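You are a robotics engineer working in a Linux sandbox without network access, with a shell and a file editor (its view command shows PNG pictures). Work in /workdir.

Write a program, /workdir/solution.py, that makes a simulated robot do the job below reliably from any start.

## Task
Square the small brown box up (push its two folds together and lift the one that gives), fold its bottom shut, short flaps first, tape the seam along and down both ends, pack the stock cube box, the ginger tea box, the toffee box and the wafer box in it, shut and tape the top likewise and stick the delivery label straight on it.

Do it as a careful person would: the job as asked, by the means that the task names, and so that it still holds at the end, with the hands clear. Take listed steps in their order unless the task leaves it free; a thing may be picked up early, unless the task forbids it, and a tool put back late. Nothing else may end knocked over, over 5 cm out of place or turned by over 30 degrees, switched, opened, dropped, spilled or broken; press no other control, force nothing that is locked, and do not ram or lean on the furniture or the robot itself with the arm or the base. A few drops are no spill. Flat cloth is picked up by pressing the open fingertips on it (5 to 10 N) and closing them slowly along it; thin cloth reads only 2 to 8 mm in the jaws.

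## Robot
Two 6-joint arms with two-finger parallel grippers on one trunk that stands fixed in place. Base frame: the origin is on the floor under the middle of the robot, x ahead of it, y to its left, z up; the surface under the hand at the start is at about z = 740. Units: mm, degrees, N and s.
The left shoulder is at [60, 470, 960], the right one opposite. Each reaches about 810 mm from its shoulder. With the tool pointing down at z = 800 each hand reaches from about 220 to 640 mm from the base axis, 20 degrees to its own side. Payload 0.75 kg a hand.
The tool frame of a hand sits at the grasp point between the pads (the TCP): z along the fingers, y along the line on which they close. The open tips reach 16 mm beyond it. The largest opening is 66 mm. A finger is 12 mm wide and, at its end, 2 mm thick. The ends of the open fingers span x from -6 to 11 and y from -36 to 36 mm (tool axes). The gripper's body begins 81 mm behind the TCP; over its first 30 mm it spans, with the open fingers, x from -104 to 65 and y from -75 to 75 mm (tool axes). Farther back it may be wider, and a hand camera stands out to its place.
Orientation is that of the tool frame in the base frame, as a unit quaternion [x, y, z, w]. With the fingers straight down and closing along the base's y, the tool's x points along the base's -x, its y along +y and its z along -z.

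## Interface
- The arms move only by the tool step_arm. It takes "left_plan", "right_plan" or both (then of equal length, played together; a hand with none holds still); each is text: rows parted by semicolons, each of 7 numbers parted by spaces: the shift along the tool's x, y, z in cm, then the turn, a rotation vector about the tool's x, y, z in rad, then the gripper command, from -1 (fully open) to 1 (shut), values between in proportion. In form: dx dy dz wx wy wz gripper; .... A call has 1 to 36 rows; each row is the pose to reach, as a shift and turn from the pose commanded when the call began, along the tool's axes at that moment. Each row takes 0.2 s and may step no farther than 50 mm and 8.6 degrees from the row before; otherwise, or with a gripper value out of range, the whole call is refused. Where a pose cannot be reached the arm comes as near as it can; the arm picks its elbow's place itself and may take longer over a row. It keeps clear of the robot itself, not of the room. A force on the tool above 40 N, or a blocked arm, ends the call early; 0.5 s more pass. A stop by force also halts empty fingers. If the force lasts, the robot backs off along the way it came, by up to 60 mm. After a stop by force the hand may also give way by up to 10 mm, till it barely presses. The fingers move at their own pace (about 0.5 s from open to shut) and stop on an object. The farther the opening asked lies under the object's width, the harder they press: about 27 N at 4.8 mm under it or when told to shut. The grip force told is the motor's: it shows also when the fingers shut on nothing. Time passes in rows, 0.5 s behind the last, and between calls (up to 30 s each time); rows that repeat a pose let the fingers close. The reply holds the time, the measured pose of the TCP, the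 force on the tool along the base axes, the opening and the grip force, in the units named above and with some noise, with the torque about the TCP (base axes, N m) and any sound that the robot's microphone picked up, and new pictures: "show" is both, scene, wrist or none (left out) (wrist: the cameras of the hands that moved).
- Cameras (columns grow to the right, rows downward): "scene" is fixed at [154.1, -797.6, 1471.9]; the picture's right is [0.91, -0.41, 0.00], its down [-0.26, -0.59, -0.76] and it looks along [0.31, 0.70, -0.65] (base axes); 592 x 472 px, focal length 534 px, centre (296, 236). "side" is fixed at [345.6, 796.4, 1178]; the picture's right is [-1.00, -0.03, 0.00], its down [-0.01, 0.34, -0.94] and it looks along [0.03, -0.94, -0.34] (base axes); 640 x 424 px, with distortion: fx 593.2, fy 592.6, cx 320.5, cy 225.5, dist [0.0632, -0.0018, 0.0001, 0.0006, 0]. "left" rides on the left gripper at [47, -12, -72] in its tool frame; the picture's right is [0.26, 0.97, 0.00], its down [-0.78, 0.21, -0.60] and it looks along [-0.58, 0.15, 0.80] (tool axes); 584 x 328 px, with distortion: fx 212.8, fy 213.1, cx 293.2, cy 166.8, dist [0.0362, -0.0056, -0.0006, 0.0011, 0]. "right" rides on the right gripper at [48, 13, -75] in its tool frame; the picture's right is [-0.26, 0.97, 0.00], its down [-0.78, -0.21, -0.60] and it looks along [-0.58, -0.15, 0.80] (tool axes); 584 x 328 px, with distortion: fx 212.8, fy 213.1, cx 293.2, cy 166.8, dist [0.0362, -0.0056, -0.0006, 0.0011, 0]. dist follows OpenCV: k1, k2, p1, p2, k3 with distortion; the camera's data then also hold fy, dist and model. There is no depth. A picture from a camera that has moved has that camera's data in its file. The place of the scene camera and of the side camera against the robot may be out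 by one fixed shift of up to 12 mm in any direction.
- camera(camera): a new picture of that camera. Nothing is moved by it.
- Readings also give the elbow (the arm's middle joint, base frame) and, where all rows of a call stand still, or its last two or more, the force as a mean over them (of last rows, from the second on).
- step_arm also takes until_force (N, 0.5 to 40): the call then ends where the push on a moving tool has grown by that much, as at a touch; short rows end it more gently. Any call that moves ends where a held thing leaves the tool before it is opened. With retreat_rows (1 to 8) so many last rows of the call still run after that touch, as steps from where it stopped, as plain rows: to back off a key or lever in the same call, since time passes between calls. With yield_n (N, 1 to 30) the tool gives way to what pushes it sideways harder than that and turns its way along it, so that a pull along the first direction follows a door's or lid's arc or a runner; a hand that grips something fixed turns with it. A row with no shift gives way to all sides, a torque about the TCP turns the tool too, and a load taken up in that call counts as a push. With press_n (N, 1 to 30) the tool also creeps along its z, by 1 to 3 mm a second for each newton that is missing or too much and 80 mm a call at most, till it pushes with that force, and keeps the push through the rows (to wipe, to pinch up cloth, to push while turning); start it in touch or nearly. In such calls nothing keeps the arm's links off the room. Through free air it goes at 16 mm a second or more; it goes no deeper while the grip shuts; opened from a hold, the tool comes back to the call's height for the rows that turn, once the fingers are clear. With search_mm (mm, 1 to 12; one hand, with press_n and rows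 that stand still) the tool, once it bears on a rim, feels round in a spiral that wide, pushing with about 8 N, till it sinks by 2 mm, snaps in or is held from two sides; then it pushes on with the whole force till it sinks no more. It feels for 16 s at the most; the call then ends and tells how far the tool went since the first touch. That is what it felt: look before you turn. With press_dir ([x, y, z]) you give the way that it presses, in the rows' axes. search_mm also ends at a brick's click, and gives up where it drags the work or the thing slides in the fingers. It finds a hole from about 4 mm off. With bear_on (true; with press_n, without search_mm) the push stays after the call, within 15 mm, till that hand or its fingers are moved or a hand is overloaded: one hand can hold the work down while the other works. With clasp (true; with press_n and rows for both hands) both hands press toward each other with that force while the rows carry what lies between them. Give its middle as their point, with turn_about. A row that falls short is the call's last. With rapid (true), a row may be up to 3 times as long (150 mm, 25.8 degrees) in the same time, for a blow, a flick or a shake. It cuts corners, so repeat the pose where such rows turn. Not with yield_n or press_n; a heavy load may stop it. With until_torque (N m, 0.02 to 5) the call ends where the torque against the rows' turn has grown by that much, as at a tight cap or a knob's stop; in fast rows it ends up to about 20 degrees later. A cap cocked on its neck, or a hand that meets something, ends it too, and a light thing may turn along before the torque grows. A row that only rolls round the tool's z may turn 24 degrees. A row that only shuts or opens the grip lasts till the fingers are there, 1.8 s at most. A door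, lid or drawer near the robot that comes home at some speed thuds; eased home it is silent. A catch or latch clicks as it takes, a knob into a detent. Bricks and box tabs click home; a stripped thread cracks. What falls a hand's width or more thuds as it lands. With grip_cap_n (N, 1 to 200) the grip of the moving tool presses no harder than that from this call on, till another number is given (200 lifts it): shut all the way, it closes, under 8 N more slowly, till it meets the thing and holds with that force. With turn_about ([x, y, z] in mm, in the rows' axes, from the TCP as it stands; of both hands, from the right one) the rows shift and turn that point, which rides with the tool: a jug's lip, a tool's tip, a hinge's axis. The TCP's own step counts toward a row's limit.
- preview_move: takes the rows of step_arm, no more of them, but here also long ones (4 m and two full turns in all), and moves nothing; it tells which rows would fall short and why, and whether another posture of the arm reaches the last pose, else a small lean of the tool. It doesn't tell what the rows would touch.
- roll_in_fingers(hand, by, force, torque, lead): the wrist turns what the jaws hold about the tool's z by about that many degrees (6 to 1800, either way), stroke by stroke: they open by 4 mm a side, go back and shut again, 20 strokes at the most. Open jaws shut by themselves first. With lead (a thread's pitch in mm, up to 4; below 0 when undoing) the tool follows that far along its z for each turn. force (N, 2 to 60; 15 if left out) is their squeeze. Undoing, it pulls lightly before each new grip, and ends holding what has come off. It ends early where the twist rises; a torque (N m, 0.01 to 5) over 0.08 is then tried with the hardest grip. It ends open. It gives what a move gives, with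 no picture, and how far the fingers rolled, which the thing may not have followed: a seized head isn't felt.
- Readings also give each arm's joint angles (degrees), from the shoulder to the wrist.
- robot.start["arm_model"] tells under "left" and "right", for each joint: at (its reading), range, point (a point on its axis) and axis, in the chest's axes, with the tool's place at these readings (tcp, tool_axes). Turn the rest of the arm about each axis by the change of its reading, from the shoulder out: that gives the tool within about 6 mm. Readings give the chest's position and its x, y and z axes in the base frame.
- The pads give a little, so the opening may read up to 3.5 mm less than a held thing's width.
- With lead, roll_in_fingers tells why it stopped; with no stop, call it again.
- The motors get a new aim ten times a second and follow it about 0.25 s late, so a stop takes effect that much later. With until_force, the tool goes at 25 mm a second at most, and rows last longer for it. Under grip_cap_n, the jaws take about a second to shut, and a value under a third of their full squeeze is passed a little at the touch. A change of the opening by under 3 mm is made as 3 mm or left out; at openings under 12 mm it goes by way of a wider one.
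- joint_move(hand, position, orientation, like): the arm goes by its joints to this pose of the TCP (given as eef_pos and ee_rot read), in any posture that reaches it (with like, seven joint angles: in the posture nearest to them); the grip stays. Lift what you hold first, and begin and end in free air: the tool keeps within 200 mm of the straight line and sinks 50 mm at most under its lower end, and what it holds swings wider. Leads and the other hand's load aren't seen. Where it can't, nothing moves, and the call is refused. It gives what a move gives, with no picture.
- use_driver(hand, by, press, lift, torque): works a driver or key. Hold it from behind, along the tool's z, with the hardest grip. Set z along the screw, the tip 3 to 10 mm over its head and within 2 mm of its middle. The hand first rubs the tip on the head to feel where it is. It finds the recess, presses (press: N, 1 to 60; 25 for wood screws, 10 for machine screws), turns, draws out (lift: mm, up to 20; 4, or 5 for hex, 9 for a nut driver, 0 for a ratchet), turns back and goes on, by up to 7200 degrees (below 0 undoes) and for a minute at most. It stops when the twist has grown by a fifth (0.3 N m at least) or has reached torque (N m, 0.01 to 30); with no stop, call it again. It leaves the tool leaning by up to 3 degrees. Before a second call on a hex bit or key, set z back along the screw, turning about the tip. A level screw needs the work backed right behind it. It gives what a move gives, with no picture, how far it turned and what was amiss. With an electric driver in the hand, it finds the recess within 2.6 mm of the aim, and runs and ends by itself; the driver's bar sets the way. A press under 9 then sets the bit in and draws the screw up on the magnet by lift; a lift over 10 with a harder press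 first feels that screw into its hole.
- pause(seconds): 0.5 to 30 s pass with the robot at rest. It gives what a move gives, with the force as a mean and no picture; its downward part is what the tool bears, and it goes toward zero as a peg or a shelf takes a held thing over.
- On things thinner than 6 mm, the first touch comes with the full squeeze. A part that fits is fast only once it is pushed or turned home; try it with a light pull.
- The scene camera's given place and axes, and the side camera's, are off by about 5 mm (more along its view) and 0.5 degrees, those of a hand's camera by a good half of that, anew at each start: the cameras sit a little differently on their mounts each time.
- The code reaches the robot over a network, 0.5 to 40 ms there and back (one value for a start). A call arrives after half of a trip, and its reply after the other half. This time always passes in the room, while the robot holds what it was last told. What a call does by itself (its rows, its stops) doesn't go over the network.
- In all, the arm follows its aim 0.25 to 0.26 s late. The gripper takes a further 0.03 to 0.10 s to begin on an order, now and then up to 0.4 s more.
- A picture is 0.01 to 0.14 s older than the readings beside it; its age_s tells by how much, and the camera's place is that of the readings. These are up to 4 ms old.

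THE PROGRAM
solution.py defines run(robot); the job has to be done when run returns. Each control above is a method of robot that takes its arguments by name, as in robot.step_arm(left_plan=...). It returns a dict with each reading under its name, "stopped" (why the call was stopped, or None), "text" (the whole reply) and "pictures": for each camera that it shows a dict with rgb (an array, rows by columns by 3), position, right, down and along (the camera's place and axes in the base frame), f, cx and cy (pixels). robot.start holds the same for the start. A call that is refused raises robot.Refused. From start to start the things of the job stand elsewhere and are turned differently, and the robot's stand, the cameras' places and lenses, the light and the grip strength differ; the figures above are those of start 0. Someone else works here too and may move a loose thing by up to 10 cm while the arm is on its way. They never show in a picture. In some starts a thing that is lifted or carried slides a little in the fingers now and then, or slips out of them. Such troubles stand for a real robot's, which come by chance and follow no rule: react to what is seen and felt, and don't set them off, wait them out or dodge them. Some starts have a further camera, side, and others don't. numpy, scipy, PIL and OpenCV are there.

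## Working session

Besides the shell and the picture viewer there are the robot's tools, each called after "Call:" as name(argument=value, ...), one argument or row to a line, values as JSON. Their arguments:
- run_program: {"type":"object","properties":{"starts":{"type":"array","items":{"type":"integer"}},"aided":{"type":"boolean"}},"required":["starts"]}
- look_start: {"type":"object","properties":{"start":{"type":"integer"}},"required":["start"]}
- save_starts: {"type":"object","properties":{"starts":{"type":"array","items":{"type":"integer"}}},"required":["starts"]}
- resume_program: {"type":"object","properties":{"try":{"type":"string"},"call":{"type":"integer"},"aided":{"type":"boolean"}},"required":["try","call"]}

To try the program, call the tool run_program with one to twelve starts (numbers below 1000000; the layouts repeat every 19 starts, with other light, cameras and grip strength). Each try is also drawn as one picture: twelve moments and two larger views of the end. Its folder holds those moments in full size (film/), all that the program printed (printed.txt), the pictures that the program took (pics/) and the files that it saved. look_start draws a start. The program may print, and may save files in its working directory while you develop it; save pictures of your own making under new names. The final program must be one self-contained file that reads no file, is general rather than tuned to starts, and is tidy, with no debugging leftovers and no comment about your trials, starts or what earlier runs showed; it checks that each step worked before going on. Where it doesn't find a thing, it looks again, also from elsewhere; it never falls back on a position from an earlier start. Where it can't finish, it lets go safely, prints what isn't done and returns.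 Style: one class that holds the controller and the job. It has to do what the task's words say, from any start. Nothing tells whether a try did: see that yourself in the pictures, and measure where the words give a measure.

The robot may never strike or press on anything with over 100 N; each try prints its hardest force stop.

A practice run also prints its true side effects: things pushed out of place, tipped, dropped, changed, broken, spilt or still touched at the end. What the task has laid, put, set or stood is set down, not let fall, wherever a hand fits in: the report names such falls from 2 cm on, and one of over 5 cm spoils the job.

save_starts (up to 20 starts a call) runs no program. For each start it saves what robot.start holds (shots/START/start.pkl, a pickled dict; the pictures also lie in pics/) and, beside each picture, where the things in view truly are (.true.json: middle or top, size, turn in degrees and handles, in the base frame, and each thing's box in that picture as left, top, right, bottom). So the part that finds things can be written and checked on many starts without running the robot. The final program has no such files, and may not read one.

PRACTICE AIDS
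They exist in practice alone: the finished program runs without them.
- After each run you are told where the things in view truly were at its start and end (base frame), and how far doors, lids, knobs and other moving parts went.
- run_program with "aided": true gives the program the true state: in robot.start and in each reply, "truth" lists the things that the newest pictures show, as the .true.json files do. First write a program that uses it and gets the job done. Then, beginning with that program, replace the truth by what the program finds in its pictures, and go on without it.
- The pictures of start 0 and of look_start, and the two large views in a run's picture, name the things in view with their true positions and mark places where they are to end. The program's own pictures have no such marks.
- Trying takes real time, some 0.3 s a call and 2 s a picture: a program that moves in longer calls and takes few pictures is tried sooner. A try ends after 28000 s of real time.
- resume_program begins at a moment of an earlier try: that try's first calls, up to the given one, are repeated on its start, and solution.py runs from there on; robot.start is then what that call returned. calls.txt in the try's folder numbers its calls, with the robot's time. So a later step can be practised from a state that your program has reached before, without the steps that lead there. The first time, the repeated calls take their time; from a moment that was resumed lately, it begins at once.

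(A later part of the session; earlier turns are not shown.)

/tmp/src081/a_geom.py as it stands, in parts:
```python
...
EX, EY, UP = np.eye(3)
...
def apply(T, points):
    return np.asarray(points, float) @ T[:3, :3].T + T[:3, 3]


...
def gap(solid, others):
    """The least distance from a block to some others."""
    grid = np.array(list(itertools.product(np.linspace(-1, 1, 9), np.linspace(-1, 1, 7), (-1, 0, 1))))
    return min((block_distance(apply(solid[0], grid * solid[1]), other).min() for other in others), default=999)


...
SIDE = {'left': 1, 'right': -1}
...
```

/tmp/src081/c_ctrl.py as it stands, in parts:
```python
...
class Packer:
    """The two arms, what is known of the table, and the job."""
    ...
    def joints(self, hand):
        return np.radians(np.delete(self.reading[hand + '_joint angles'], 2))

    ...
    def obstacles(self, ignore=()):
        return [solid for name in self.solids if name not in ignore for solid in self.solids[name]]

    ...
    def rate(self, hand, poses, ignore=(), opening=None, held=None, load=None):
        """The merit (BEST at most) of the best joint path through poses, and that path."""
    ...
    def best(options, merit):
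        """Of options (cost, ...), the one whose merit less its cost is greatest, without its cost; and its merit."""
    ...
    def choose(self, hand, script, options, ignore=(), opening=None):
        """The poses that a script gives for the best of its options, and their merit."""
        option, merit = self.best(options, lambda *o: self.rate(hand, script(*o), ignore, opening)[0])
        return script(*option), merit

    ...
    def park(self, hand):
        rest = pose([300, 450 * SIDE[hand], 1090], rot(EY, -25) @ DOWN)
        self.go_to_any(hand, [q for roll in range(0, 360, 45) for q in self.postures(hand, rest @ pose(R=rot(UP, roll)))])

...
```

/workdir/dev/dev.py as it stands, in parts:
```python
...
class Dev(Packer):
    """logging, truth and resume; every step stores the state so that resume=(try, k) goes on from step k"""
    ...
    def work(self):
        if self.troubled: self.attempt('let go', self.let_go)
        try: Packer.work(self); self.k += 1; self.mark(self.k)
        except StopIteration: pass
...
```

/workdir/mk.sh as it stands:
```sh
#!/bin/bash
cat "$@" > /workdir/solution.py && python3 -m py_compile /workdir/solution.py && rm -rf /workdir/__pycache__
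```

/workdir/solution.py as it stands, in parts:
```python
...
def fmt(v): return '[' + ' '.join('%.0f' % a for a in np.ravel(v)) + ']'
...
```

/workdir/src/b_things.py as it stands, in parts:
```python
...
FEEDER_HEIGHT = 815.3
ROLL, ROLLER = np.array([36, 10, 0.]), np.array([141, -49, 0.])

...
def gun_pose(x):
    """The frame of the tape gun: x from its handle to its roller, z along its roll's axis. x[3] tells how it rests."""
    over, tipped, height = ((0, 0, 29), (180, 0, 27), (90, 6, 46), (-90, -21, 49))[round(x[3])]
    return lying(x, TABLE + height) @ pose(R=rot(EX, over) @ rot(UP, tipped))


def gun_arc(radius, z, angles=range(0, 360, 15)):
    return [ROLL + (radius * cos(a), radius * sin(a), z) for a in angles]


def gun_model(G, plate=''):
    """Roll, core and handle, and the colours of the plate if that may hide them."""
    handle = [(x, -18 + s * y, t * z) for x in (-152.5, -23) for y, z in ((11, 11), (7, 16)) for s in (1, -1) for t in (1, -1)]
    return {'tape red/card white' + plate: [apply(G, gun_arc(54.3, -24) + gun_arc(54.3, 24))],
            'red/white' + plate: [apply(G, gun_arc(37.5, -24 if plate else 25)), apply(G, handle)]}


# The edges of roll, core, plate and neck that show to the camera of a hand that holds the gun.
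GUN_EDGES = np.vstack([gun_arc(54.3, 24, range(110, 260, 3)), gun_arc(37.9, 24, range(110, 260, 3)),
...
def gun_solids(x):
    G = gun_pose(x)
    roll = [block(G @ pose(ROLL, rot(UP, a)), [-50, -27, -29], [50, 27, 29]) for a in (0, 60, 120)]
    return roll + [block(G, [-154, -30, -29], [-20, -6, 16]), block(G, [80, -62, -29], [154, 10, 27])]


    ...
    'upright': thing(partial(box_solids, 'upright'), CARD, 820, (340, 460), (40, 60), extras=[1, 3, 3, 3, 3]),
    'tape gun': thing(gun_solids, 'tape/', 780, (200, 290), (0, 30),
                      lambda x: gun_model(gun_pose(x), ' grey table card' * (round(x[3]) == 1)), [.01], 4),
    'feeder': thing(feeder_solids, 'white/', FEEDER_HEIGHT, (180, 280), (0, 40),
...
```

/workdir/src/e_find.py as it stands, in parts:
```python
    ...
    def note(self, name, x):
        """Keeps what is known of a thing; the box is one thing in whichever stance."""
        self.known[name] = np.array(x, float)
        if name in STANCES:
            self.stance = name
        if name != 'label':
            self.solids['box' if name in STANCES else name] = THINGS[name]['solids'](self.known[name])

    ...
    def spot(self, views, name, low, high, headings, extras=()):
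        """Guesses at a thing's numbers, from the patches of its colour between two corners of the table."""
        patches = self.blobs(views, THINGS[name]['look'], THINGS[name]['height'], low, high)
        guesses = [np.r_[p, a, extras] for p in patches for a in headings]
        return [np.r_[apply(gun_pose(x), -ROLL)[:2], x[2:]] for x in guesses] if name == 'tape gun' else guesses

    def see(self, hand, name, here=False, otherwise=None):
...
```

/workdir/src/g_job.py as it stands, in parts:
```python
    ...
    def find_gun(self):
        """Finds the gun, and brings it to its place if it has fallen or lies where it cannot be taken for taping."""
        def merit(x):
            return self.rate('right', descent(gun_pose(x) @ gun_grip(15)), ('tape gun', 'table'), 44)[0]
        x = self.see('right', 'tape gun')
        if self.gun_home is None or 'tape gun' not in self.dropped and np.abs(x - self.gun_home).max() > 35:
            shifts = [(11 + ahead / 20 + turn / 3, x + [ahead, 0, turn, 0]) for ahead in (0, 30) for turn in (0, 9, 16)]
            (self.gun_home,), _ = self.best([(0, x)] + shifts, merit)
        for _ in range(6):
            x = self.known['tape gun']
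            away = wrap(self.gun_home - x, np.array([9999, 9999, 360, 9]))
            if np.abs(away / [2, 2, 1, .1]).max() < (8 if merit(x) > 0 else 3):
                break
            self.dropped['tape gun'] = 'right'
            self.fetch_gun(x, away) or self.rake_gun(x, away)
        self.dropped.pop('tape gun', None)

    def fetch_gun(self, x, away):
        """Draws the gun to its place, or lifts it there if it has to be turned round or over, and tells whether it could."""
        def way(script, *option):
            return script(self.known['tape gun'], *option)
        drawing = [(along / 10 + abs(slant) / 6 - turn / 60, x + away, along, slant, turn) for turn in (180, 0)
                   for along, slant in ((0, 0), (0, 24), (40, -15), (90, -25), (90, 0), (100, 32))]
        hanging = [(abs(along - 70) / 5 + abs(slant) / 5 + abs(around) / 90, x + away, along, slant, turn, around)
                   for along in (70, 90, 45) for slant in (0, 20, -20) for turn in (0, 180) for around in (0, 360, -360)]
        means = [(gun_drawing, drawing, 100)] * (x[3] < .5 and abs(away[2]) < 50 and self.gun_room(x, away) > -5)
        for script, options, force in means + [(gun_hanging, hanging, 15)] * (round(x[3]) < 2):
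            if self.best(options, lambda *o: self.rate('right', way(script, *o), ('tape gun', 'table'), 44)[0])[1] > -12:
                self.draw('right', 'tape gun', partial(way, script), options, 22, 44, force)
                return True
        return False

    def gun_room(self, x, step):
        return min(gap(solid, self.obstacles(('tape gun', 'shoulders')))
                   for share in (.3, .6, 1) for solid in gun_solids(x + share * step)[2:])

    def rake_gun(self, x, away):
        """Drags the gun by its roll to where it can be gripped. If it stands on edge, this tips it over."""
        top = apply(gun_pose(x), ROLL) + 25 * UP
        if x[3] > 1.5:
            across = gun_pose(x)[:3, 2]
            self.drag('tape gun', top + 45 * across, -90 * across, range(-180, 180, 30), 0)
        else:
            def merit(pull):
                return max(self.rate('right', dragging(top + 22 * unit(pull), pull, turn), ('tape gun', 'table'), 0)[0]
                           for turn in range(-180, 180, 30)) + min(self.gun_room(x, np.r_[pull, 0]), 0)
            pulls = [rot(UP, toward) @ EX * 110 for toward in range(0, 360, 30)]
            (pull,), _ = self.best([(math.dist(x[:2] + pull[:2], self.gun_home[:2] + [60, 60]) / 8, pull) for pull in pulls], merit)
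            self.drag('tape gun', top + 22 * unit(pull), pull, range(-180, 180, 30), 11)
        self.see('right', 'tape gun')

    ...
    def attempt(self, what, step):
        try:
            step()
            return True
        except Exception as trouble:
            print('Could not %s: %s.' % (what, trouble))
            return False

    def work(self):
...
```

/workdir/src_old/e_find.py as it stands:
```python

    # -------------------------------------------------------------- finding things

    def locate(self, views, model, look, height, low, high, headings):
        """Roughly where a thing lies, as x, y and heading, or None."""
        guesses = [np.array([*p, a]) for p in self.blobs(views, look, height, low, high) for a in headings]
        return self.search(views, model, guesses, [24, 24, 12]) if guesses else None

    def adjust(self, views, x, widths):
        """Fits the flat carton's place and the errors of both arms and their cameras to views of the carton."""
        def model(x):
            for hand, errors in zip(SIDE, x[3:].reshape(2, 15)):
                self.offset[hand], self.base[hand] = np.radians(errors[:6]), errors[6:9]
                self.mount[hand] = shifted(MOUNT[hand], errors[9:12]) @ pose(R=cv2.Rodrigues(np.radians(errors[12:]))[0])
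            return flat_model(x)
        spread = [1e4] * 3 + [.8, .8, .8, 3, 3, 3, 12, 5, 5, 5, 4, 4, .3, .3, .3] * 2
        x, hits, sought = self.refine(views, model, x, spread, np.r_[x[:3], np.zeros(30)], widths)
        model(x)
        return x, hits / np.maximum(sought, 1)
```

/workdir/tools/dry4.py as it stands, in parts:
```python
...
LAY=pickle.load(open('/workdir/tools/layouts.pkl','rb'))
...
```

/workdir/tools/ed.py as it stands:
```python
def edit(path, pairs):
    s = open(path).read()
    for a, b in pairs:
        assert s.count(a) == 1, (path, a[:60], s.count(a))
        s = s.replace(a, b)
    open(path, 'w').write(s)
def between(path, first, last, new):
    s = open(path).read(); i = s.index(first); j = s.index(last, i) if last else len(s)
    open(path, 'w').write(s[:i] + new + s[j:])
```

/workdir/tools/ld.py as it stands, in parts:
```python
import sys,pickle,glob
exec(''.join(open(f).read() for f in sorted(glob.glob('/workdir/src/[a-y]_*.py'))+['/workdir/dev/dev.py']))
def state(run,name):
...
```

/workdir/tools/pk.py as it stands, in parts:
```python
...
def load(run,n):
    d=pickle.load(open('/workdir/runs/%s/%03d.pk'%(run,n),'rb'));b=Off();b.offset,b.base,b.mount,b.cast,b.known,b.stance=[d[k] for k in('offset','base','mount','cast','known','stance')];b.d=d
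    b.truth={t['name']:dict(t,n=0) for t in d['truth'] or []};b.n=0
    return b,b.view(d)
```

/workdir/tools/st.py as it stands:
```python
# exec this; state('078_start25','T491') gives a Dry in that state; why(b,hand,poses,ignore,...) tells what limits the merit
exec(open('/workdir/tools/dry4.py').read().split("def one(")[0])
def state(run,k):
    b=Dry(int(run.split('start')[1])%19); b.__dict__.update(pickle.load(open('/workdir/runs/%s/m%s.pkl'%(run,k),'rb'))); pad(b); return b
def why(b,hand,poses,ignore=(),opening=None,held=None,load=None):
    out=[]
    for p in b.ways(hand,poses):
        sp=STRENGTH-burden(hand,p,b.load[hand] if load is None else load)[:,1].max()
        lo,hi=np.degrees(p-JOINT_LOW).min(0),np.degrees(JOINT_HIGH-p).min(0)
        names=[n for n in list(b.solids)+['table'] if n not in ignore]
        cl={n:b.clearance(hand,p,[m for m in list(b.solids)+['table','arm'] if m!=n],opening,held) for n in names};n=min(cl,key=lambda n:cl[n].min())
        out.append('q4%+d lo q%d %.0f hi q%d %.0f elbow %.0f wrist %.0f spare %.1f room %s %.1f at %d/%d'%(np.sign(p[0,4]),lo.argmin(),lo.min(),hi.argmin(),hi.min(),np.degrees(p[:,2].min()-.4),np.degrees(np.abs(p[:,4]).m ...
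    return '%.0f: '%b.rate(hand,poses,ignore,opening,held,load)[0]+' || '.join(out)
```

```bash
cd /workdir && cat > /tmp/e1.py <<'EOF'
exec(open('/workdir/tools/ed.py').read())
between('/workdir/src/b_things.py', 'def gun_model(', '# The edges of roll', '''def gun_model(G, flipped=False):
    """Roll, core and handle, as far as the plate leaves them in sight."""
    neck, edge, face = (-38, 22.2, -24) if flipped else (-23, -99, 25)
    handle = [(x, -18 + s * y, t * z) for x in (-152.5, neck) for y, z in ((11, 11), (7, 16)) for s in (1, -1) for t in (1, -1)]
    roll, core = (np.maximum(arc, [-99, edge, -99]) for arc in (gun_arc(54.3, -24) + gun_arc(54.3, 24), gun_arc(37.5, face)))
    return {'tape red/card white': [apply(G, roll)], 'red/white': [apply(G, core), apply(G, handle)]}


''')
edit('/workdir/src/b_things.py', [("""(0, 30),
                      lambda x: gun_model(gun_pose(x), ' grey table card' * (round(x[3]) == 1)), [.01], 4),""", """(0, 30),
                      lambda x: gun_model(gun_pose(x), round(x[3]) == 1), [.01], 4),""")])
EOF
python3 /tmp/e1.py; python3 tools/gsee.py 081_start68/201 081_start68/203 081_start60/237 081_start60/238
```

```text
081_start68/201 72 [597 -255 220 1] False [5.] [15.] cover [193, -103, -114, -113] true [] cpu 0.7
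081_start68/203 216 [786 -176 199 3] False [0] [5.] cover [0, -98, -25, 3] true [('[447 -251 767]', 30.0, 176)] cpu 0.8
081_start60/237 72 [411 -282 241 0] True [98.] [111.] cover [13900, 5908, 7438, 7479] true [] cpu 0.6Traceback (most recent call last):
  File "/workdir/tools/gsee.py", line 14, in <module>
    b,v,d=loadview('/workdir/runs/%s.pk'%f); t0=time.process_time()
          ~~~~~~~~^^^^^^^^^^^^^^^^^^^^^^^^^
  File "/workdir/tools/gsee.py", line 10, in loadview
    return b,b.picture(d['cam']),d
             ~~~~~~~~~^^^^^^^^^^
  File "<string>", line 1075, in picture
  File "<string>", line 756, in joints
KeyError: 'scene_joint angles'
```

View /workdir/view/a.png

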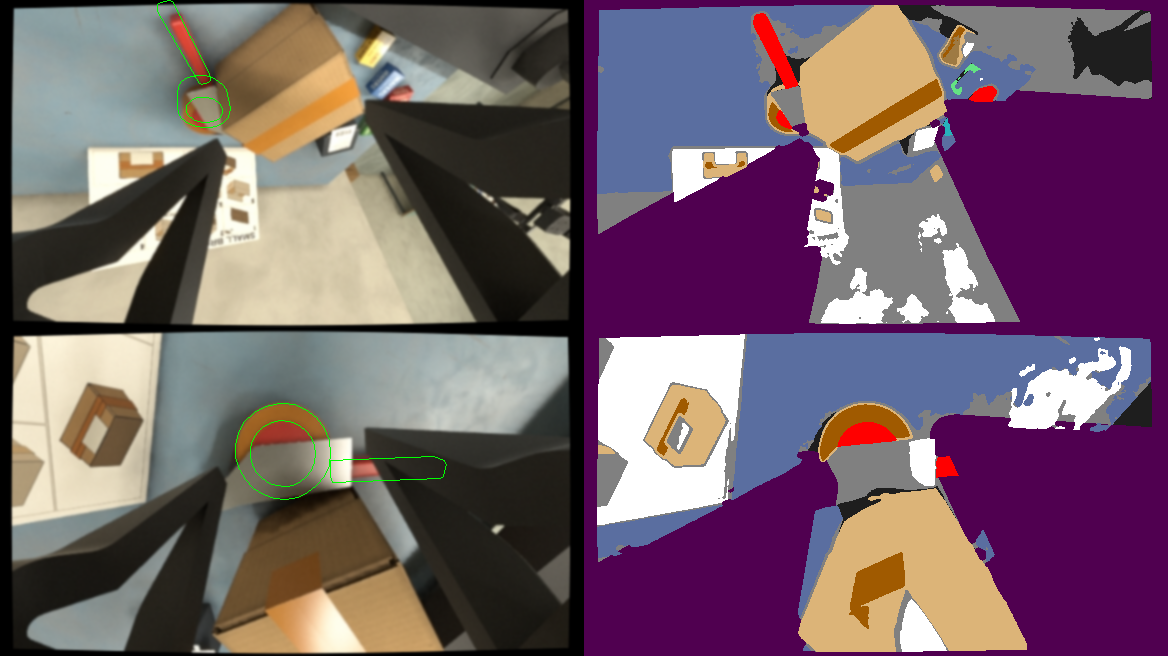

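```bash
cd /workdir && cat > /tmp/e1.py <<'EOF'
exec(open('/workdir/tools/ed.py').read())
edit('/workdir/src/e_find.py', [("""        return [np.r_[apply(gun_pose(x), -ROLL)[:2], x[2:]] for x in guesses] if name == 'tape gun' else guesses
""", """        if name == 'tape gun':
            return [np.r_[apply(gun_pose(x), -ROLL - 34 * EY * (round(x[3]) == 1))[:2], x[2:]] for x in guesses]
        return guesses
""")])
EOF
python3 /tmp/e1.py; python3 tools/gsee.py 081_start68/201 081_start68/203 081_start60/237 081_start68/205
```

```text
081_start68/201 72 [455 -258 29 1] True [37.] [51.] cover [193, 1176, -114, -113] true [] cpu 0.7
081_start68/203 216 [451 -257 31 1] True [45.] [56.] cover [0, 3633, -25, 3] true [('[447 -251 767]', 30.0, 176)] cpu 0.8
081_start60/237 72 [411 -282 241 0] True [98.] [111.] cover [13900, 5871, 7438, 7479] true [] cpu 0.5
081_start68/205 216 [407 -100 255 3] False [0] [39.] cover [1617, 1260, 2468, 2514] true [('[446 -251 767]', 30.0, 176)] cpu 0.7
```

View /workdir/view/a.png

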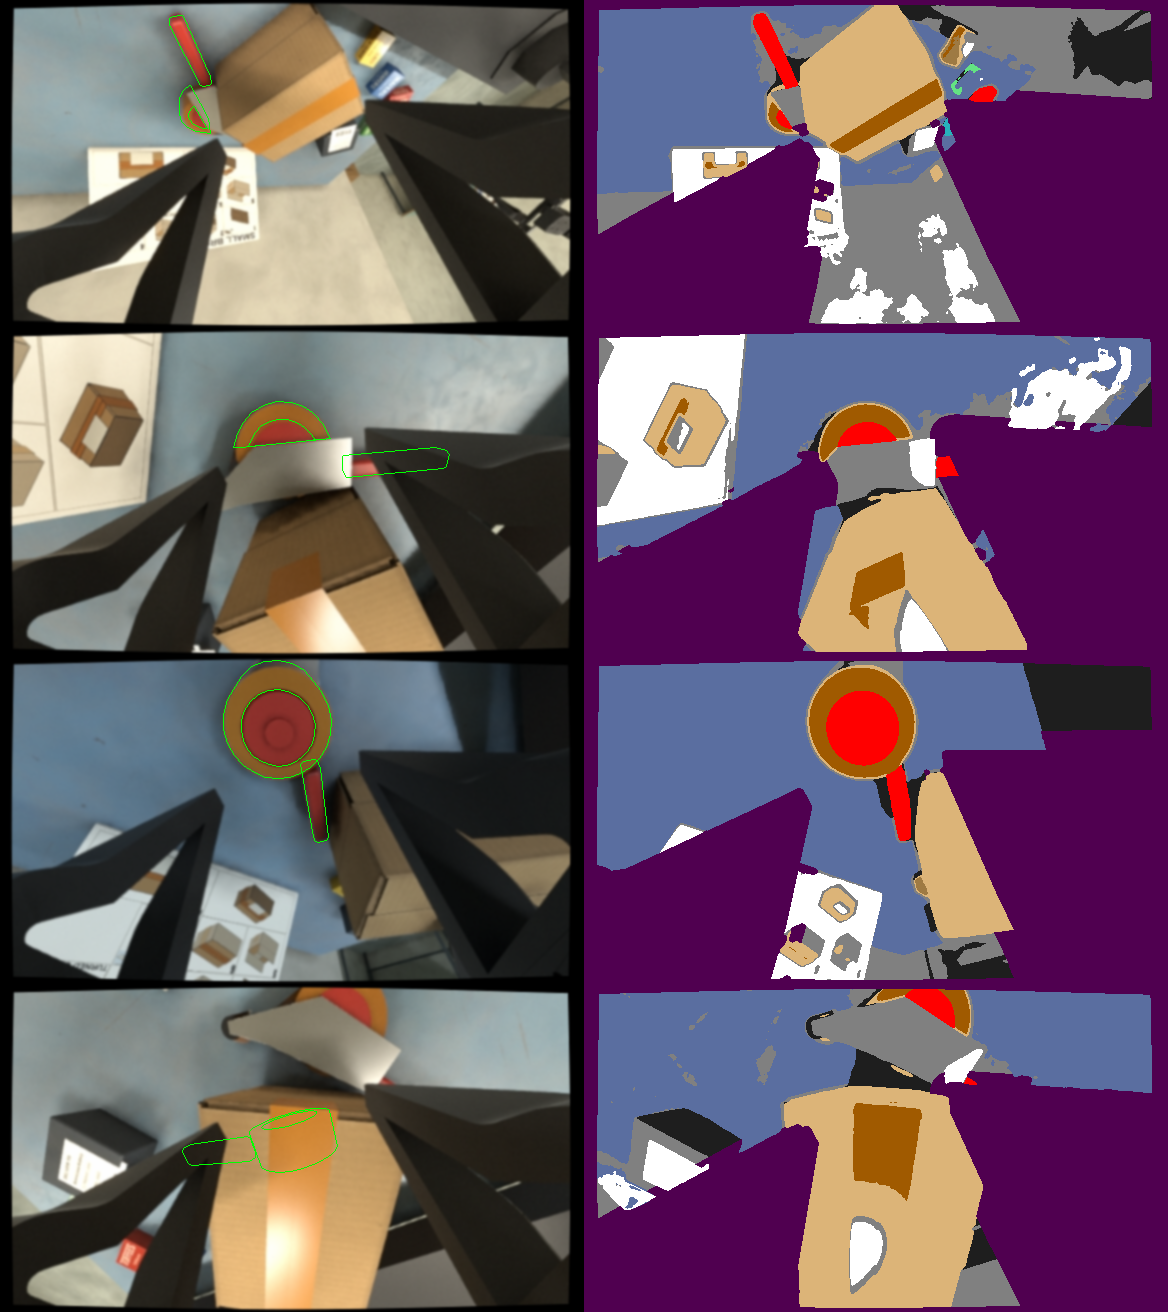

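```bash
cd /workdir && cat > /tmp/e1.py <<'EOF'
exec(open('/workdir/tools/ed.py').read())
edit('/workdir/src/b_things.py', [("neck, edge, face = (-38, 22.2, -24) if flipped else (-23, -99, 25)", "edge, face = (22.2, -24) if flipped else (-99, 25)"), ("(-152.5, neck)", "(-152.5, -23)")])
EOF
python3 /tmp/e1.py; cat > tools/gfetch.py <<'EOF'
exec(open('/workdir/tools/st.py').read())
def one(k):
    b=state('081_start68','T196'); b.out=[]; rng=np.random.default_rng(k)
    b.holding={};b.load['right']=np.zeros(4);b.held['right']=np.zeros((0,4));b.busy=set()
    for h in SIDE:b.wanted[h]=b.joints(h);b.park(h)
    home=np.r_[LAY[k%19]['tape gun'],0]; b.gun_home=home+[30*(k%19==11),0,0,0]
    while 1:
        x=np.r_[rng.uniform(330,540),rng.uniform(-520,-220),rng.uniform(-180,180) if k%2 else rng.uniform(-60,60),rng.integers(2)]
        if k==0:x=np.r_[451,-255,31,1.]
        if k==1:x=np.r_[404,-290,-120,0.];b.note('inverted',np.r_[377,-52,-35,0,90,90,90,90])
        if k<2 or min(gap(s,b.obstacles(('tape gun','shoulders'))) for s in gun_solids(x))>0:break
    b.note('tape gun',x);b.dropped={'tape gun':'right'};t0=time.process_time()
    def drag(name,point,pull,*a):
        Packer.drag(b,name,point,pull,*a);b.note(name,b.known[name]+np.r_[pull,0]);b.out.append('rake'+fmt(pull))
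    b.drag=drag
    def take(h,name,*a):
        o=Packer.take(b,h,name,*a);b.out.append(('draw' if len(o)==4 else 'hang')+fmt(o[1:]));return o
    b.take=take
    try:b.find_gun()
    except RuntimeError as e:b.out.append('ERR %s'%e)
    return '%d %s->%s cpu%d '%(k,fmt(x),fmt(b.gun_home),time.process_time()-t0)+'; '.join(dict.fromkeys(b.out))
import multiprocessing as mp
with mp.Pool(os.cpu_count()) as P:
    for r in P.imap(one,[int(a) for a in sys.argv[1:]] or range(30)):print(r,flush=True)
EOF
nproc; python3 tools/gfetch.py
```

```text
2multiprocessing.pool.RemoteTraceback: 
"""
Traceback (most recent call last):
  File "/workdir/tools/gfetch.py", line 19, in one
    try:b.find_gun()
        ~~~~~~~~~~^^
  File "<string>", line 1889, in find_gun
  File "<string>", line 1900, in fetch_gun
TypeError: can't multiply sequence by non-int of type 'numpy.bool'
"""

The above exception was the direct cause of the following exception:

Traceback (most recent call last):
  File "/workdir/tools/gfetch.py", line 24, in <module>
    for r in P.imap(one,[int(a) for a in sys.argv[1:]] or range(30)):print(r,flush=True)
             ~~~~~~^^^^^^^^^^^^^^^^^^^^^^^^^^^^^^^^^^^^^^^^^^^^^^^^^
TypeError: can't multiply sequence by non-int of type 'numpy.bool'
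```

```bash
cd /workdir && cat > /tmp/e1.py <<'EOF'
exec(open('/workdir/tools/ed.py').read())
edit('/workdir/src/g_job.py', [("""        means = [(gun_drawing, drawing, 100)] * (x[3] < .5 and abs(away[2]) < 50 and self.gun_room(x, away) > -5)
        for script, options, force in means + [(gun_hanging, hanging, 15)] * (round(x[3]) < 2):
            if self.best(options, lambda *o: self.rate('right', way(script, *o), ('tape gun', 'table'), 44)[0])[1] > -12:
""", """        free = x[3] < .5 and abs(away[2]) < 50 and self.gun_room(x, away) > -5
        for suits, script, options, force in ((free, gun_drawing, drawing, 100), (x[3] < 1.5, gun_hanging, hanging, 15)):
            if suits and self.choose('right', partial(way, script), options, ('tape gun', 'table'), 44)[1] > -12:
""")])
EOF
python3 /tmp/e1.py; python3 tools/gfetch.py
```

```text
0 [451 -255 31 1]->[491 -566 17 0] cpu3 rake[55 -95 0]; rake[-0 -110 0]; rake[0 110 0]; rake[-55 95 0]
1 [404 -290 -120 0]->[440 -515 27 0] cpu1 hang[45 -20 180 0]
2 [385 -430 38 0]->[401 -591 5 0] cpu0 draw[0 0 180]
3 [348 -449 108 1]->[400 -500 5 0] cpu0 hang[70 0 0 0]
4 [528 -367 57 1]->[417 -492 0 0] cpu0 hang[70 0 0 0]
5 [499 -278 6 1]->[365 -542 0 0] cpu2 rake[-55 -95 0]; hang[70 0 0 360]
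6 [443 -417 -16 1]->[394 -576 27 0] cpu0 hang[70 0 0 0]
7 [388 -444 -20 0]->[509 -475 21 0] cpu0 draw[0 0 180]
8 [513 -403 -7 1]->[433 -515 -1 0] cpu0 hang[70 0 0 0]
9 [513 -434 37 1]->[566 -408 18 0] cpu3 rake[0 110 0]; rake[-0 -110 0]
10 [531 -458 39 1]->[423 -497 3 0] cpu0 hang[70 0 0 0]
11 [357 -370 37 1]->[376 -496 3 0] cpu0 hang[45 0 0 0]
12 [403 -451 20 0]->[403 -520 9 0] cpu0 draw[0 0 180]
13 [501 -495 -22 0]->[417 -690 20 0] cpu0 draw[0 0 180]
14 [505 -412 24 0]->[414 -486 10 0] cpu0 draw[0 0 180]
15 [450 -476 79 0]->[414 -553 21 0] cpu0 hang[70 0 0 0]
16 [449 -391 -49 1]->[575 -647 26 0] cpu3 rake[55 -95 0]; rake[95 -55 0]; rake[-55 -95 0]; rake[55 95 0]
17 [507 -472 21 1]->[491 -488 26 0] cpu3 rake[0 110 0]; rake[-0 -110 0]
18 [414 -305 -26 0]->[457 -564 31 0] cpu1 rake[55 -95 0]; hang[70 0 180 0]
19 [443 -427 150 0]->[491 -566 17 0] cpu2 rake[95 -55 0]; rake[55 -95 0]; rake[-55 95 0]
20 [389 -382 -45 0]->[440 -515 27 0] cpu0 hang[70 0 180 0]
21 [494 -338 76 0]->[401 -591 5 0] cpu0 hang[70 0 0 0]
22 [407 -460 -49 0]->[400 -500 5 0] cpu0 hang[70 0 180 0]
23 [476 -328 -134 1]->[417 -492 0 0] cpu0 hang[45 0 0 0]
24 [399 -398 9 0]->[365 -542 0 0] cpu0 draw[0 0 180]
25 [364 -520 -102 1]->[394 -576 27 0] cpu0 hang[70 0 0 0]
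26 [433 -450 -52 0]->[509 -475 21 0] cpu3 rake[110 0 0]; rake[0 110 0]; rake[55 -95 0]; rake[-95 55 0]; rake[95 -55 0]
27 [477 -426 -136 1]->[433 -515 -1 0] cpu0 hang[70 0 0 0]
28 [509 -255 32 1]->[566 -408 18 0] cpu3 rake[-0 -110 0]; rake[0 110 0]
29 [341 -368 7 1]->[423 -497 3 0] cpu2 hang[70 -20 180 360]
```

```bash
cd /workdir && grep -n "BENCH" src/b_box.py && cat > /tmp/e1.py <<'EOF'
exec(open('/workdir/tools/ed.py').read())
edit('/workdir/src/g_job.py', [("abs(around) / 90, x + away, along", "abs(around) / 90, AT_HAND, along"), ("self.gun_home[:2] + [60, 60]", "AT_HAND[:2]"),
 ("self.fetch_gun(x, away) or self.rake_gun(x, away)", "if not self.fetch_gun(x, away):\n                self.rake_gun(x)"), ("def rake_gun(self, x, away):", "def rake_gun(self, x):")])
edit('/workdir/src/b_things.py', [("ROLL, ROLLER =", "AT_HAND = np.array([410, -500, 10, 0.])\nROLL, ROLLER =")])
EOF
python3 /tmp/e1.py; python3 tools/gfetch.py $(seq 0 59) | grep -v "cpu0 hang\[70 0 [0-9]* 0\]; draw\[0 0 180\]$\|cpu0 draw\[0 0 180\]$"
```

```text
8:BENCH, FILLING = np.array([355., -130, -31]), np.array([370., -235, 0])
0 [451 -255 31 1]->[491 -566 17 0] cpu1 hang[70 20 180 360]; draw[0 0 180]
1 [404 -290 -120 0]->[440 -515 27 0] cpu1 hang[45 -20 180 0]; draw[0 0 180]
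3 [348 -449 108 1]->[400 -500 5 0] cpu0 hang[70 0 0 0]
5 [499 -278 6 1]->[365 -542 0 0] cpu1 rake[-55 -95 0]; hang[70 0 180 0]; draw[0 0 180]
9 [513 -434 37 1]->[566 -408 18 0] cpu1 hang[70 0 0 0]; hang[70 0 180 0]
10 [531 -458 39 1]->[423 -497 3 0] cpu0 hang[70 0 0 0]
11 [357 -370 37 1]->[376 -496 3 0] cpu0 hang[45 0 0 0]; draw[0 0 180]
16 [449 -391 -49 1]->[575 -647 26 0] cpu1 hang[45 -20 0 0]; draw[0 0 180]
18 [414 -305 -26 0]->[457 -564 31 0] cpu2 plan:1323 r m-2(e21 c-2); plan:1323 r m-1(e21 c-2); hang[90 20 180 0]; draw[0 0 180]
22 [407 -460 -49 0]->[400 -500 5 0] cpu0 hang[70 0 180 0]
23 [476 -328 -134 1]->[417 -492 0 0] cpu0 hang[45 0 0 0]; draw[0 0 180]
28 [509 -255 32 1]->[566 -408 18 0] cpu2 hang[70 20 180 360]; hang[70 0 180 0]
29 [341 -368 7 1]->[423 -497 3 0] cpu1 hang[70 -20 180 0]
30 [380 -391 -49 1]->[376 -496 3 0] cpu0 hang[70 -20 0 0]; draw[0 0 180]
33 [423 -349 147 0]->[414 -486 10 0] cpu0 hang[70 0 180 0]
37 [478 -321 -155 1]->[457 -564 31 0] cpu0 hang[45 0 0 0]; draw[0 0 180]
41 [530 -290 -135 0]->[400 -500 5 0] cpu0 rake[-55 -95 0]; hang[70 0 180 0]
47 [486 -294 -13 0]->[566 -408 18 0] cpu2 hang[45 -20 180 0]; hang[70 0 180 0]
49 [406 -342 -39 1]->[376 -496 3 0] cpu1 rake[-0 -110 0]; hang[70 0 0 0]; draw[0 0 180]
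52 [459 -348 2 1]->[414 -486 10 0] cpu0 hang[70 0 0 0]
54 [377 -364 -50 1]->[575 -647 26 0] cpu1 rake[-0 -110 0]; hang[70 0 0 0]; draw[0 0 180]
55 [505 -259 -101 1]->[491 -488 26 0] cpu0 rake[-55 -95 0]; hang[70 -20 0 0]; draw[0 0 180]
59 [453 -272 -138 1]->[401 -591 5 0] cpu0 hang[45 0 0 0]; draw[0 0 180]
```

```bash
cd /workdir && cat > /tmp/e1.py <<'EOF'
exec(open('/workdir/tools/ed.py').read())
edit('/workdir/src/g_job.py', [("""        return min(gap(solid, self.obstacles(('tape gun', 'shoulders')))
                   for share in (.3, .6, 1) for solid in gun_solids(x + share * step)[2:])
""", """        return min(gap(solid, self.solids['box']) for share in (.3, .6, 1) for solid in gun_solids(x + share * step)[2:])
""")])
edit('/workdir/dev/dev.py', [("self.attempt('let go', self.let_go)\n", "self.attempt('let go', self.let_go); self.attempt('find', self.find_fallen) or self.attempt('find', self.find_fallen)\n")])
EOF
python3 /tmp/e1.py; cat mk2.sh; cat > exp/r1.py <<'EOF'
def run(robot):
    Dev(robot, resume=('081_start68', 'T196'), last=2).work()
EOF
./mk2.sh exp/r1.py
```

```text
#!/bin/bash
cd /workdir; ./mk.sh src/[a-y]_*.py dev/dev.py "$@"
```

Call:
resume_program(
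  try="081_start68",
  call=196,
  aided=true,
)

```text
start 68: the program ran to its end; ended at 665 s after 45 calls; force stops 0; side effects: none; picture: runs/082_start68/film.png
truly, at the start (base frame, mm): small brown box middle [399.0, -94.0, 742.0], turned -107.0 degrees; stock cube box middle [231.0, 85.0, 755.0], turned 1.0 degrees; small brown box inside top [356.0, -81.0, 818.0], turned -107.0 degrees; ginger tea box middle [359.0, 99.0, 760.0], turned 164.0 degrees; toffee box middle [330.0, 294.0, 756.0], turned -62.0 degrees; wafer box middle [295.0, 193.0, 759.0], turned -5.0 degrees; delivery label middle [482.0, 155.0, 815.0], turned -61.0 degrees; small brown box back bottom flap middle [270.0, -211.0, 751.0], turned to 0.0 degrees (shut 90.0, open 0.0); small brown box front bottom flap middle [314.0, -68.0, 742.0], turned to 0.0 degrees (shut 90.0, open 0.0); small brown box back wall middle [355.0, -237.0, 751.0], turned to 178.0 degrees (shut 90.0, open 0.0); small brown box left bottom flap middle [328.0, -36.0, 748.0], turned to 0.0 degrees (shut 90.0, open 0.0); small brown box left wall middle [409.0, -61.0, 748.0], turned to 2.0 degrees (shut 90.0, open 0.0); small brown box right bottom flap middle [263.0, -246.0, 744.0], turned to -0.0 degrees (shut 90.0, open 0.0); small brown box right wall middle [344.0, -271.0, 744.0], turned to 2.0 degrees (shut 90.0, open 0.0); small brown box back top flap middle [440.0, -264.0, 751.0], turned to 0.0 degrees (shut 90.0, open 0.0); small brown box front top flap middle [484.0, -121.0, 742.0], turned to 0.0 degrees (shut 90.0, open 0.0)
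truly, at the end (base frame, mm): small brown box middle [366.0, -49.0, 866.0], turned 137.0 degrees; stock cube box middle [231.0, 85.0, 755.0], turned 1.0 degrees; small brown box inside top [314.0, -106.0, 911.0], turned 137.0 degrees; ginger tea box middle [447.0, 285.0, 760.0], turned -164.0 degrees; toffee box middle [330.0, 294.0, 756.0], turned -62.0 degrees; wafer box middle [295.0, 193.0, 759.0], turned -5.0 degrees; delivery label middle [482.0, 155.0, 815.0], turned -61.0 degrees; red tape gun middle [379.0, -497.0, 769.0], turned 2.0 degrees; small brown box left wall middle [396.0, -182.0, 866.0], turned to 89.9 degrees (shut 90.0, open 0.0); small brown box left top flap middle [396.0, -181.0, 782.0], turned to 0.8 degrees (shut 90.0, open 0.0); small brown box back wall middle [262.0, -162.0, 866.0], turned to 90.1 degrees (shut 90.0, open 0.0); small brown box left bottom flap middle [368.0, -156.0, 913.0], turned to 90.0 degrees (shut 90.0, open 0.0); small brown box back top flap middle [262.0, -162.0, 778.0], turned to 0.9 degrees (shut 90.0, open 0.0); small brown box back bottom flap middle [288.0, -134.0, 917.0], turned to 90.2 degrees (shut 90.0, open 0.0); small brown box front bottom flap middle [340.0, -77.0, 917.0], turned to 90.3 degrees (shut 90.0, open 0.0)
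truly, parts that move: small brown box back bottom flap turns from 90 (shut) to 0 (open) degrees: 0 at the start, -10.9 to 90.3 on the way, 90.2 at the end; small brown box front bottom flap turns from 90 (shut) to 0 (open) degrees: 0 at the start, -1.4 to 90.3 on the way, 90.3 at the end; small brown box back wall turns from 90 (shut) to 0 (open) degrees: 178 at the start, 87.5 to 178 on the way, 90.1 at the end; small brown box left bottom flap turns from 90 (shut) to 0 (open) degrees: 0 at the start, 0 to 121.8 on the way, 90 at the end; small brown box left wall turns from 90 (shut) to 0 (open) degrees: 2 at the start, 2 to 92.5 on the way, 89.9 at the end; small brown box right bottom flap turns from 90 (shut) to 0 (open) degrees: -0 at the start, -0 to 124.5 on the way, 90 at the end; small brown box right wall turns from 90 (shut) to 0 (open) degrees: 2 at the start, 2 to 92.5 on the way, 89.9 at the end; small brown box back top flap turns from 90 (shut) to 0 (open) degrees: 0 at the start, -0.9 to 3.3 on the way, 0.9 at the end
The box is packed, taped and labelled.
```

```bash
cd /workdir && ./lg 082_start68 196 245 | cut -c1-200
```

```text
197 let_go/jaws:2122 R [422 -590 925] e[0 0 0] F[0 -1 -2] g0
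198 go_to_any/travel:1019 L [300 451 1092] e[0 1 2] F[2 -1 2] red t [451 -255 767] y31 t176
fit 201 see/fit:1228 [ 539.9 -283.3 201.2 1. ] hits [1] of [5] doubt 36.5
202 go_to_any/travel:1019 R [354 -418 1109] e[0 -1 0] F[3 -2 2] red t [449 -253 767] y31 t176
fit 203 see/fit:1228 [ 438.1 -266. 30.3 1. ] hits [32 18] of [51 31] doubt 0.7
SAW tape gun [438 -266 30 1] error [-11 -13 -1]
204 reach/travel:1032 R [335 -307 878] e[1 -1 2] F[2 0 3] w43.9 red t [446 -249 768] y30 t174
fit 205 see/fit:1228 [ 456.1 -250.7 29.4 1. ] hits [60] of [84] doubt 1.1
SAW tape gun [456 -251 29 1] error [10 -2 -1]
fit 207 see/fit:1228 [ 441.7 -259.5 29.1 1. ] hits [49] of [86] doubt 1.2
SAW tape gun [442 -260 29 1] error [-3 -11 -1]
208 reach/travel:1032 R [338 -297 878] e[1 0 2] F[-2 -2 0] w43.9 red t [446 -250 767] y30 t176
fit 209 see/fit:1228 [ 441.1 -259.9 29. 1. ] hits [46] of [85] doubt 1.0
SAW tape gun [441 -260 29 1] error [-5 -10 -1]
211 draw/take:1332 R [336 -297 809] e[0 0 1] F[0 1 2] w43.9
212 take/settle:1333 R [336 -299 807] e[0 -1 -1] F[0 0 2] w43.9
fit 213 take/unmoved:1334 [ 446.7 -256.1 28.7 1. ] hits [43] of [98] doubt 0.4
214 draw/take:1335 R [333 -298 766] e[-4 0 0] F[-2 -1 1] w43.9
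215 take/jaws:1336 R [332 -297 765] e[-4 0 -1] F[-2 -1 2] w21.8 g13
216 fetch_gun/draw:1373 R [335 -299 1012] e[-1 -1 -4] F[-4 -2 -4] w21.8 small [373 -49 866] y141 t90 red t [380 -289 889] y29 t112
217 fetch_gun/draw:1373 R [441 -394 1028] e[-1 1 -2] F[-6 -1 -6] w21.8 small [366 -49 866] y137 t90 red t [425 -404 895] y-66 t94
218 fetch_gun/draw:1373 R [547 -495 1025] e[-1 -1 -5] F[8 0 -1] w21.8 red t [547 -472 894] y4 t88
219 fetch_gun/draw:1373 R [401 -520 947] e[0 -1 -1] F[5 0 -2] w22.5 red t [496 -489 854] y6 t41
220 fetch_gun/draw:1373 R [307 -538 773] e[3 -1 4] F[-2 1 15] w22.1 red t [431 -498 773] y10 t6
222 put/settle:1350 R [308 -538 771] e[3 -1 2] F[2 0 15] w22.0
223 put_back/put:1351 R [308 -538 771] e[3 -1 2] F[1 -1 15] w21.8
224 put/jaws:1353 R [302 -536 766] e[-3 0 -3] F[1 0 2] w43.9 g0 red t [429 -498 769] y10 t0
225 put_back/put:1354 R [304 -538 879] e[-1 -1 0] F[0 0 -3] w43.9
fit 226 see/fit:1228 [ 429.6 -498. 10. 0. ] hits [48] of [48] doubt 0.7
SAW tape gun [430 -498 10 0] error [1 0 0]
fit 228 see/fit:1228 [ 427.7 -502.3 9.9 0. ] hits [73] of [87] doubt 0.4
SAW tape gun [428 -502 10 0] error [-1 -4 0]
230 draw/take:1332 R [388 -529 811] e[1 -2 2] F[1 -1 2] w43.9
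231 take/settle:1333 R [385 -529 807] e[-2 -2 -2] F[-1 0 1] w43.9
fit 232 take/unmoved:1334 [ 425.2 -501.8 10.2 0. ] hits [94] of [111] doubt 0.2
233 draw/take:1335 R [386 -530 767] e[0 -2 0] F[2 1 1] w43.9
234 take/jaws:1336 R [386 -530 766] e[-1 -2 -1] F[0 1 4] w21.7 g33 red t [430 -500 769] y11 t0
235 fetch_gun/draw:1373 R [331 -518 767] e[0 -1 0] F[3 -1 -4] w21.7 red t [379 -497 769] y2 t0
237 put/settle:1350 R [332 -519 767] e[0 -1 0] F[3 -1 -4] w21.7
238 put_back/put:1351 R [332 -519 767] e[0 -1 0] F[4 -1 -5] w21.7
239 put/jaws:1353 R [333 -519 767] e[1 -1 0] F[-1 0 0] w43.7 g0
240 put_back/put:1354 R [332 -520 876] e[1 -2 -1] F[1 0 -4] w43.7
fit 241 see/fit:1228 [ 377.9 -500.2 2. 0. ] hits [74] of [88] doubt 0.4
SAW tape gun [378 -500 2 0] error [-1 -3 0]
MARK 4 call 241
```

```bash
cd /workdir && cat > exp/r1.py <<'EOF'
def run(robot):
    Dev(robot, resume=('081_start60', 'T139'), last=3).work()
EOF
./mk2.sh exp/r1.py
```

```text
(no output)
```

Call:
resume_program(
  try="081_start60",
  call=139,
  aided=true,
)

```text
start 60: the program ran to its end; ended at 1032 s after 244 calls; force stops 0; side effects: none; picture: runs/083_start60/film.png
truly, at the start (base frame, mm): small brown box middle [356.0, -117.0, 742.0], turned -97.0 degrees; stock cube box middle [529.0, 57.0, 755.0], turned 93.0 degrees; small brown box inside top [312.0, -111.0, 818.0], turned -97.0 degrees; ginger tea box middle [285.0, 196.0, 760.0], turned 4.0 degrees; toffee box middle [396.0, 128.0, 756.0], turned -12.0 degrees; wafer box middle [391.0, 269.0, 759.0], turned -67.0 degrees; delivery label middle [520.0, 202.0, 815.0], turned -76.0 degrees; label feeder middle [545.0, 208.0, 777.0], turned -76.0 degrees; small brown box left bottom flap middle [277.0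, -71.0, 748.0], turned to 0.0 degrees (shut 90.0, open 0.0); small brown box front bottom flap middle [268.0, -106.0, 742.0], turned to 0.0 degrees (shut 90.0, open 0.0); small brown box left wall middle [361.0, -82.0, 748.0], turned to 2.0 degrees (shut 90.0, open 0.0); small brown box left top flap middle [445.0, -93.0, 748.0], turned to 0.0 degrees (shut 90.0, open 0.0); small brown box back bottom flap middle [249.0, -254.0, 751.0], turned to 0.0 degrees (shut 90.0, open 0.0); small brown box front top flap middle [444.0, -129.0, 742.0], turned to 0.0 degrees (shut 90.0, open 0.0); small brown box back wall middle [337.0, -266.0, 751.0], turned to 178.0 degrees (shut 90.0, open 0.0); small brown box right bottom flap middle [248.0, -290.0, 744.0], turned to -0.0 degrees (shut 90.0, open 0.0)
truly, at the end (base frame, mm): small brown box middle [380.0, -48.0, 866.0], turned 146.0 degrees; stock cube box middle [529.0, 57.0, 755.0], turned 93.0 degrees; small brown box inside top [337.0, -112.0, 911.0], turned 146.0 degrees; ginger tea box middle [285.0, 196.0, 760.0], turned 4.0 degrees; toffee box middle [396.0, 128.0, 756.0], turned -12.0 degrees; wafer box middle [391.0, 269.0, 759.0], turned -67.0 degrees; delivery label middle [520.0, 202.0, 815.0], turned -76.0 degrees; small brown box right bottom flap middle [275.0, -71.0, 913.0], turned to 90.0 degrees (shut 90.0, open 0.0); small brown box right wall middle [244.0, -49.0, 866.0], turned to 89.7 degrees (shut 90.0, open 0.0); small brown box front bottom flap middle [358.0, -80.0, 917.0], turned to 90.3 degrees (shut 90.0, open 0.0); small brown box left bottom flap middle [398.0, -153.0, 913.0], turned to 90.0 degrees (shut 90.0, open 0.0); small brown box back bottom flap middle [315.0, -144.0, 917.0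], turned to 90.2 degrees (shut 90.0, open 0.0); small brown box right top flap middle [244.0, -49.0, 782.0], turned to 0.0 degrees (shut 90.0, open 0.0); small brown box left wall middle [429.0, -174.0, 866.0], turned to 89.7 degrees (shut 90.0, open 0.0); small brown box front top flap middle [379.0, -49.0, 778.0], turned to 2.0 degrees (shut 90.0, open 0.0); small brown box back wall middle [294.0, -175.0, 866.0], turned to 90.3 degrees (shut 90.0, open 0.0)
truly, parts that move: small brown box left bottom flap turns from 90 (shut) to 0 (open) degrees: 0 at the start, 0 to 122.8 on the way, 90 at the end; small brown box front bottom flap turns from 90 (shut) to 0 (open) degrees: 0 at the start, -1.5 to 90.3 on the way, 90.3 at the end; small brown box left wall turns from 90 (shut) to 0 (open) degrees: 2 at the start, 2 to 91.5 on the way, 89.7 at the end; small brown box left top flap turns from 90 (shut) to 0 (open) degrees: 0 at the start, 0 to 0.4 on the way, 0.4 at the end; small brown box back bottom flap turns from 90 (shut) to 0 (open) degrees: 0 at the start, -10.1 to 90.3 on the way, 90.2 at the end; small brown box front top flap turns from 90 (shut) to 0 (open) degrees: 0 at the start, -0.8 to 2.4 on the way, 2 at the end; small brown box back wall turns from 90 (shut) to 0 (open) degrees: 178 at the start, 88.5 to 178 on the way, 90.3 at the end; small brown box right bottom flap turns from 90 (shut) to 0 (open) degrees: -0 at the start, -0 to 120.8 on the way, 90 at the end
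Could not shut and tape its bottom: an arm could not follow.
Could not let go: a move was stopped in row 33 (right hand): the held thing left the tool; the commanded pose is now the measured one.
The box is packed, taped and labelled.
```

```bash
cd /workdir && ./lg 083_start60 139 185 | cut -c1-170; grep "TROUBLE\|TAPED" runs/083_start60/log.txt | cut -c1-200
```

```text
140 let_go:2128 L [323 -58 1003] e[0 0 0] F[3 -4 -1] bbf 52 fbf 52 ftf 2 lbf 87 rbf 87 small [377 -52 866] y145 t90
141 let_go/jaws:2122 R [451 -529 970] e[0 0 0] F[0 0 -2] g0
142 go_to_any/travel:1019 L [301 449 1090] e[1 -1 0] F[3 -1 4] red t [404 -290 769] y-120 t0
fit 145 see/fit:1228 [ 429.2 -297.7 198.9 0. ] hits [36] of [43] doubt 4.7
fit 147 see/fit:1228 [ 435.5 -324.3 156.2 0. ] hits [36 29] of [44 68] doubt 4.6
fit 150 see/fit:1228 [ 409.9 -283.2 240.2 0. ] hits [40 42] of [76 54] doubt 0.6
SAW tape gun [410 -283 240 0] error [6 7 0]
152 rake_gun/drag:1382 R [400 -340 813] e[1 -1 3] F[0 0 2]
153 drag/bear:1045 R [400 -340 810] e[1 -1 1] F[1 0 2]
154 drag/bear:1045 R [400 -340 810] e[1 -1 3] F[-1 0 5]
155 drag/bear:1045 R [400 -340 810] e[1 -1 4] F[-1 -1 7]
156 drag/bear:1045 R [400 -340 810] e[1 -1 6] F[-3 0 19]
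157 rake_gun/drag:1383 R [399 -449 851] e[-1 -1 0] F[0 0 -2] red t [404 -397 769] y-120 t0
fit 159 see/fit:1228 [ 410.5 -389.9 240.5 0. ] hits [79] of [82] doubt 0.3
SAW tape gun [410 -390 241 0] error [6 7 1]
fit 162 see/fit:1228 [ 410.1 -391.2 240.6 0. ] hits [77] of [96] doubt 0.3
SAW tape gun [410 -391 241 0] error [6 6 1]
164 draw/take:1332 R [447 -287 810] e[-1 0 2] F[1 0 2] w43.8
165 take/settle:1333 R [446 -287 806] e[-2 0 -2] F[1 0 2] w43.8
fit 166 take/unmoved:1334 [ 410.5 -391.2 240.7 0. ] hits [69] of [117] doubt 0.2
167 draw/take:1335 R [447 -288 765] e[-2 -1 -1] F[0 0 1] w43.8
168 take/jaws:1336 R [446 -289 763] e[-2 -2 -3] F[-1 1 4] w22.0 g12
169 fetch_gun/draw:1373 R [448 -287 1014] e[-1 0 -2] F[-5 -2 -6] w22.0 red t [443 -327 893] y-121 t81
170 fetch_gun/draw:1373 R [524 -447 1028] e[-1 -1 -2] F[-7 0 -6] w22.0 red t [546 -448 906] y-24 t82
171 fetch_gun/draw:1373 R [470 -508 985] e[0 0 -1] F[4 0 -1] w22.4 red t [531 -494 879] y2 t61
172 fetch_gun/draw:1373 R [314 -536 810] e[-1 -1 0] F[-1 0 1] w22.4 red t [417 -512 792] y7 t9
173 fetch_gun/draw:1373 R [306 -538 770] e[1 -1 1] F[2 0 1] w22.0 red t [408 -513 770] y8 t1
175 put/settle:1350 R [303 -538 769] e[-1 -1 0] F[1 -1 1] w22.0 red t [406 -512 769] y8 t0
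176 put_back/put:1351 R [303 -538 769] e[-1 -1 0] F[2 -1 2] w22.0
177 put/jaws:1353 R [303 -538 769] e[-1 -1 0] F[1 -1 2] w44.1 g0
178 put_back/put:1354 R [304 -539 880] e[-1 -2 1] F[0 0 -3] w44.1
fit 179 see/fit:1228 [ 413.6 -504. 8.5 0. ] hits [83] of [101] doubt 0.4
SAW tape gun [414 -504 9 0] error [8 8 1]
fit 181 see/fit:1228 [ 414.4 -504.5 8.2 0. ] hits [69] of [83] doubt 0.4
SAW tape gun [414 -504 8 0] error [8 8 0]
183 draw/take:1332 R [372 -529 811] e[0 0 2] F[1 -1 2] w44.1
184 take/settle:1333 R [372 -528 807] e[-1 0 -2] F[-1 -1 0] w44.1
fit 185 take/unmoved:1334 [ 415. -504.5 8.5 0. ] hits [75] of [112] doubt 0.3
TAPED 1 False
TROUBLE 237 shut and tape its bottom RuntimeError('an arm could not follow') ['seal:2032', 'tape:1988', 'roll:1946', 'move:993']
TROUBLE 244 let go RuntimeError('a move was stopped in row 33 (right hand): the held thing left the tool; the commanded pose is now the measured one') ['let_go:2130', 'put_back:1365', 'put:1346', 'rea
TAPED 1 True
TAPED 0 True
TAPED -1 False
TAPED 1 True
TAPED 0 True
TAPED -1 True
```

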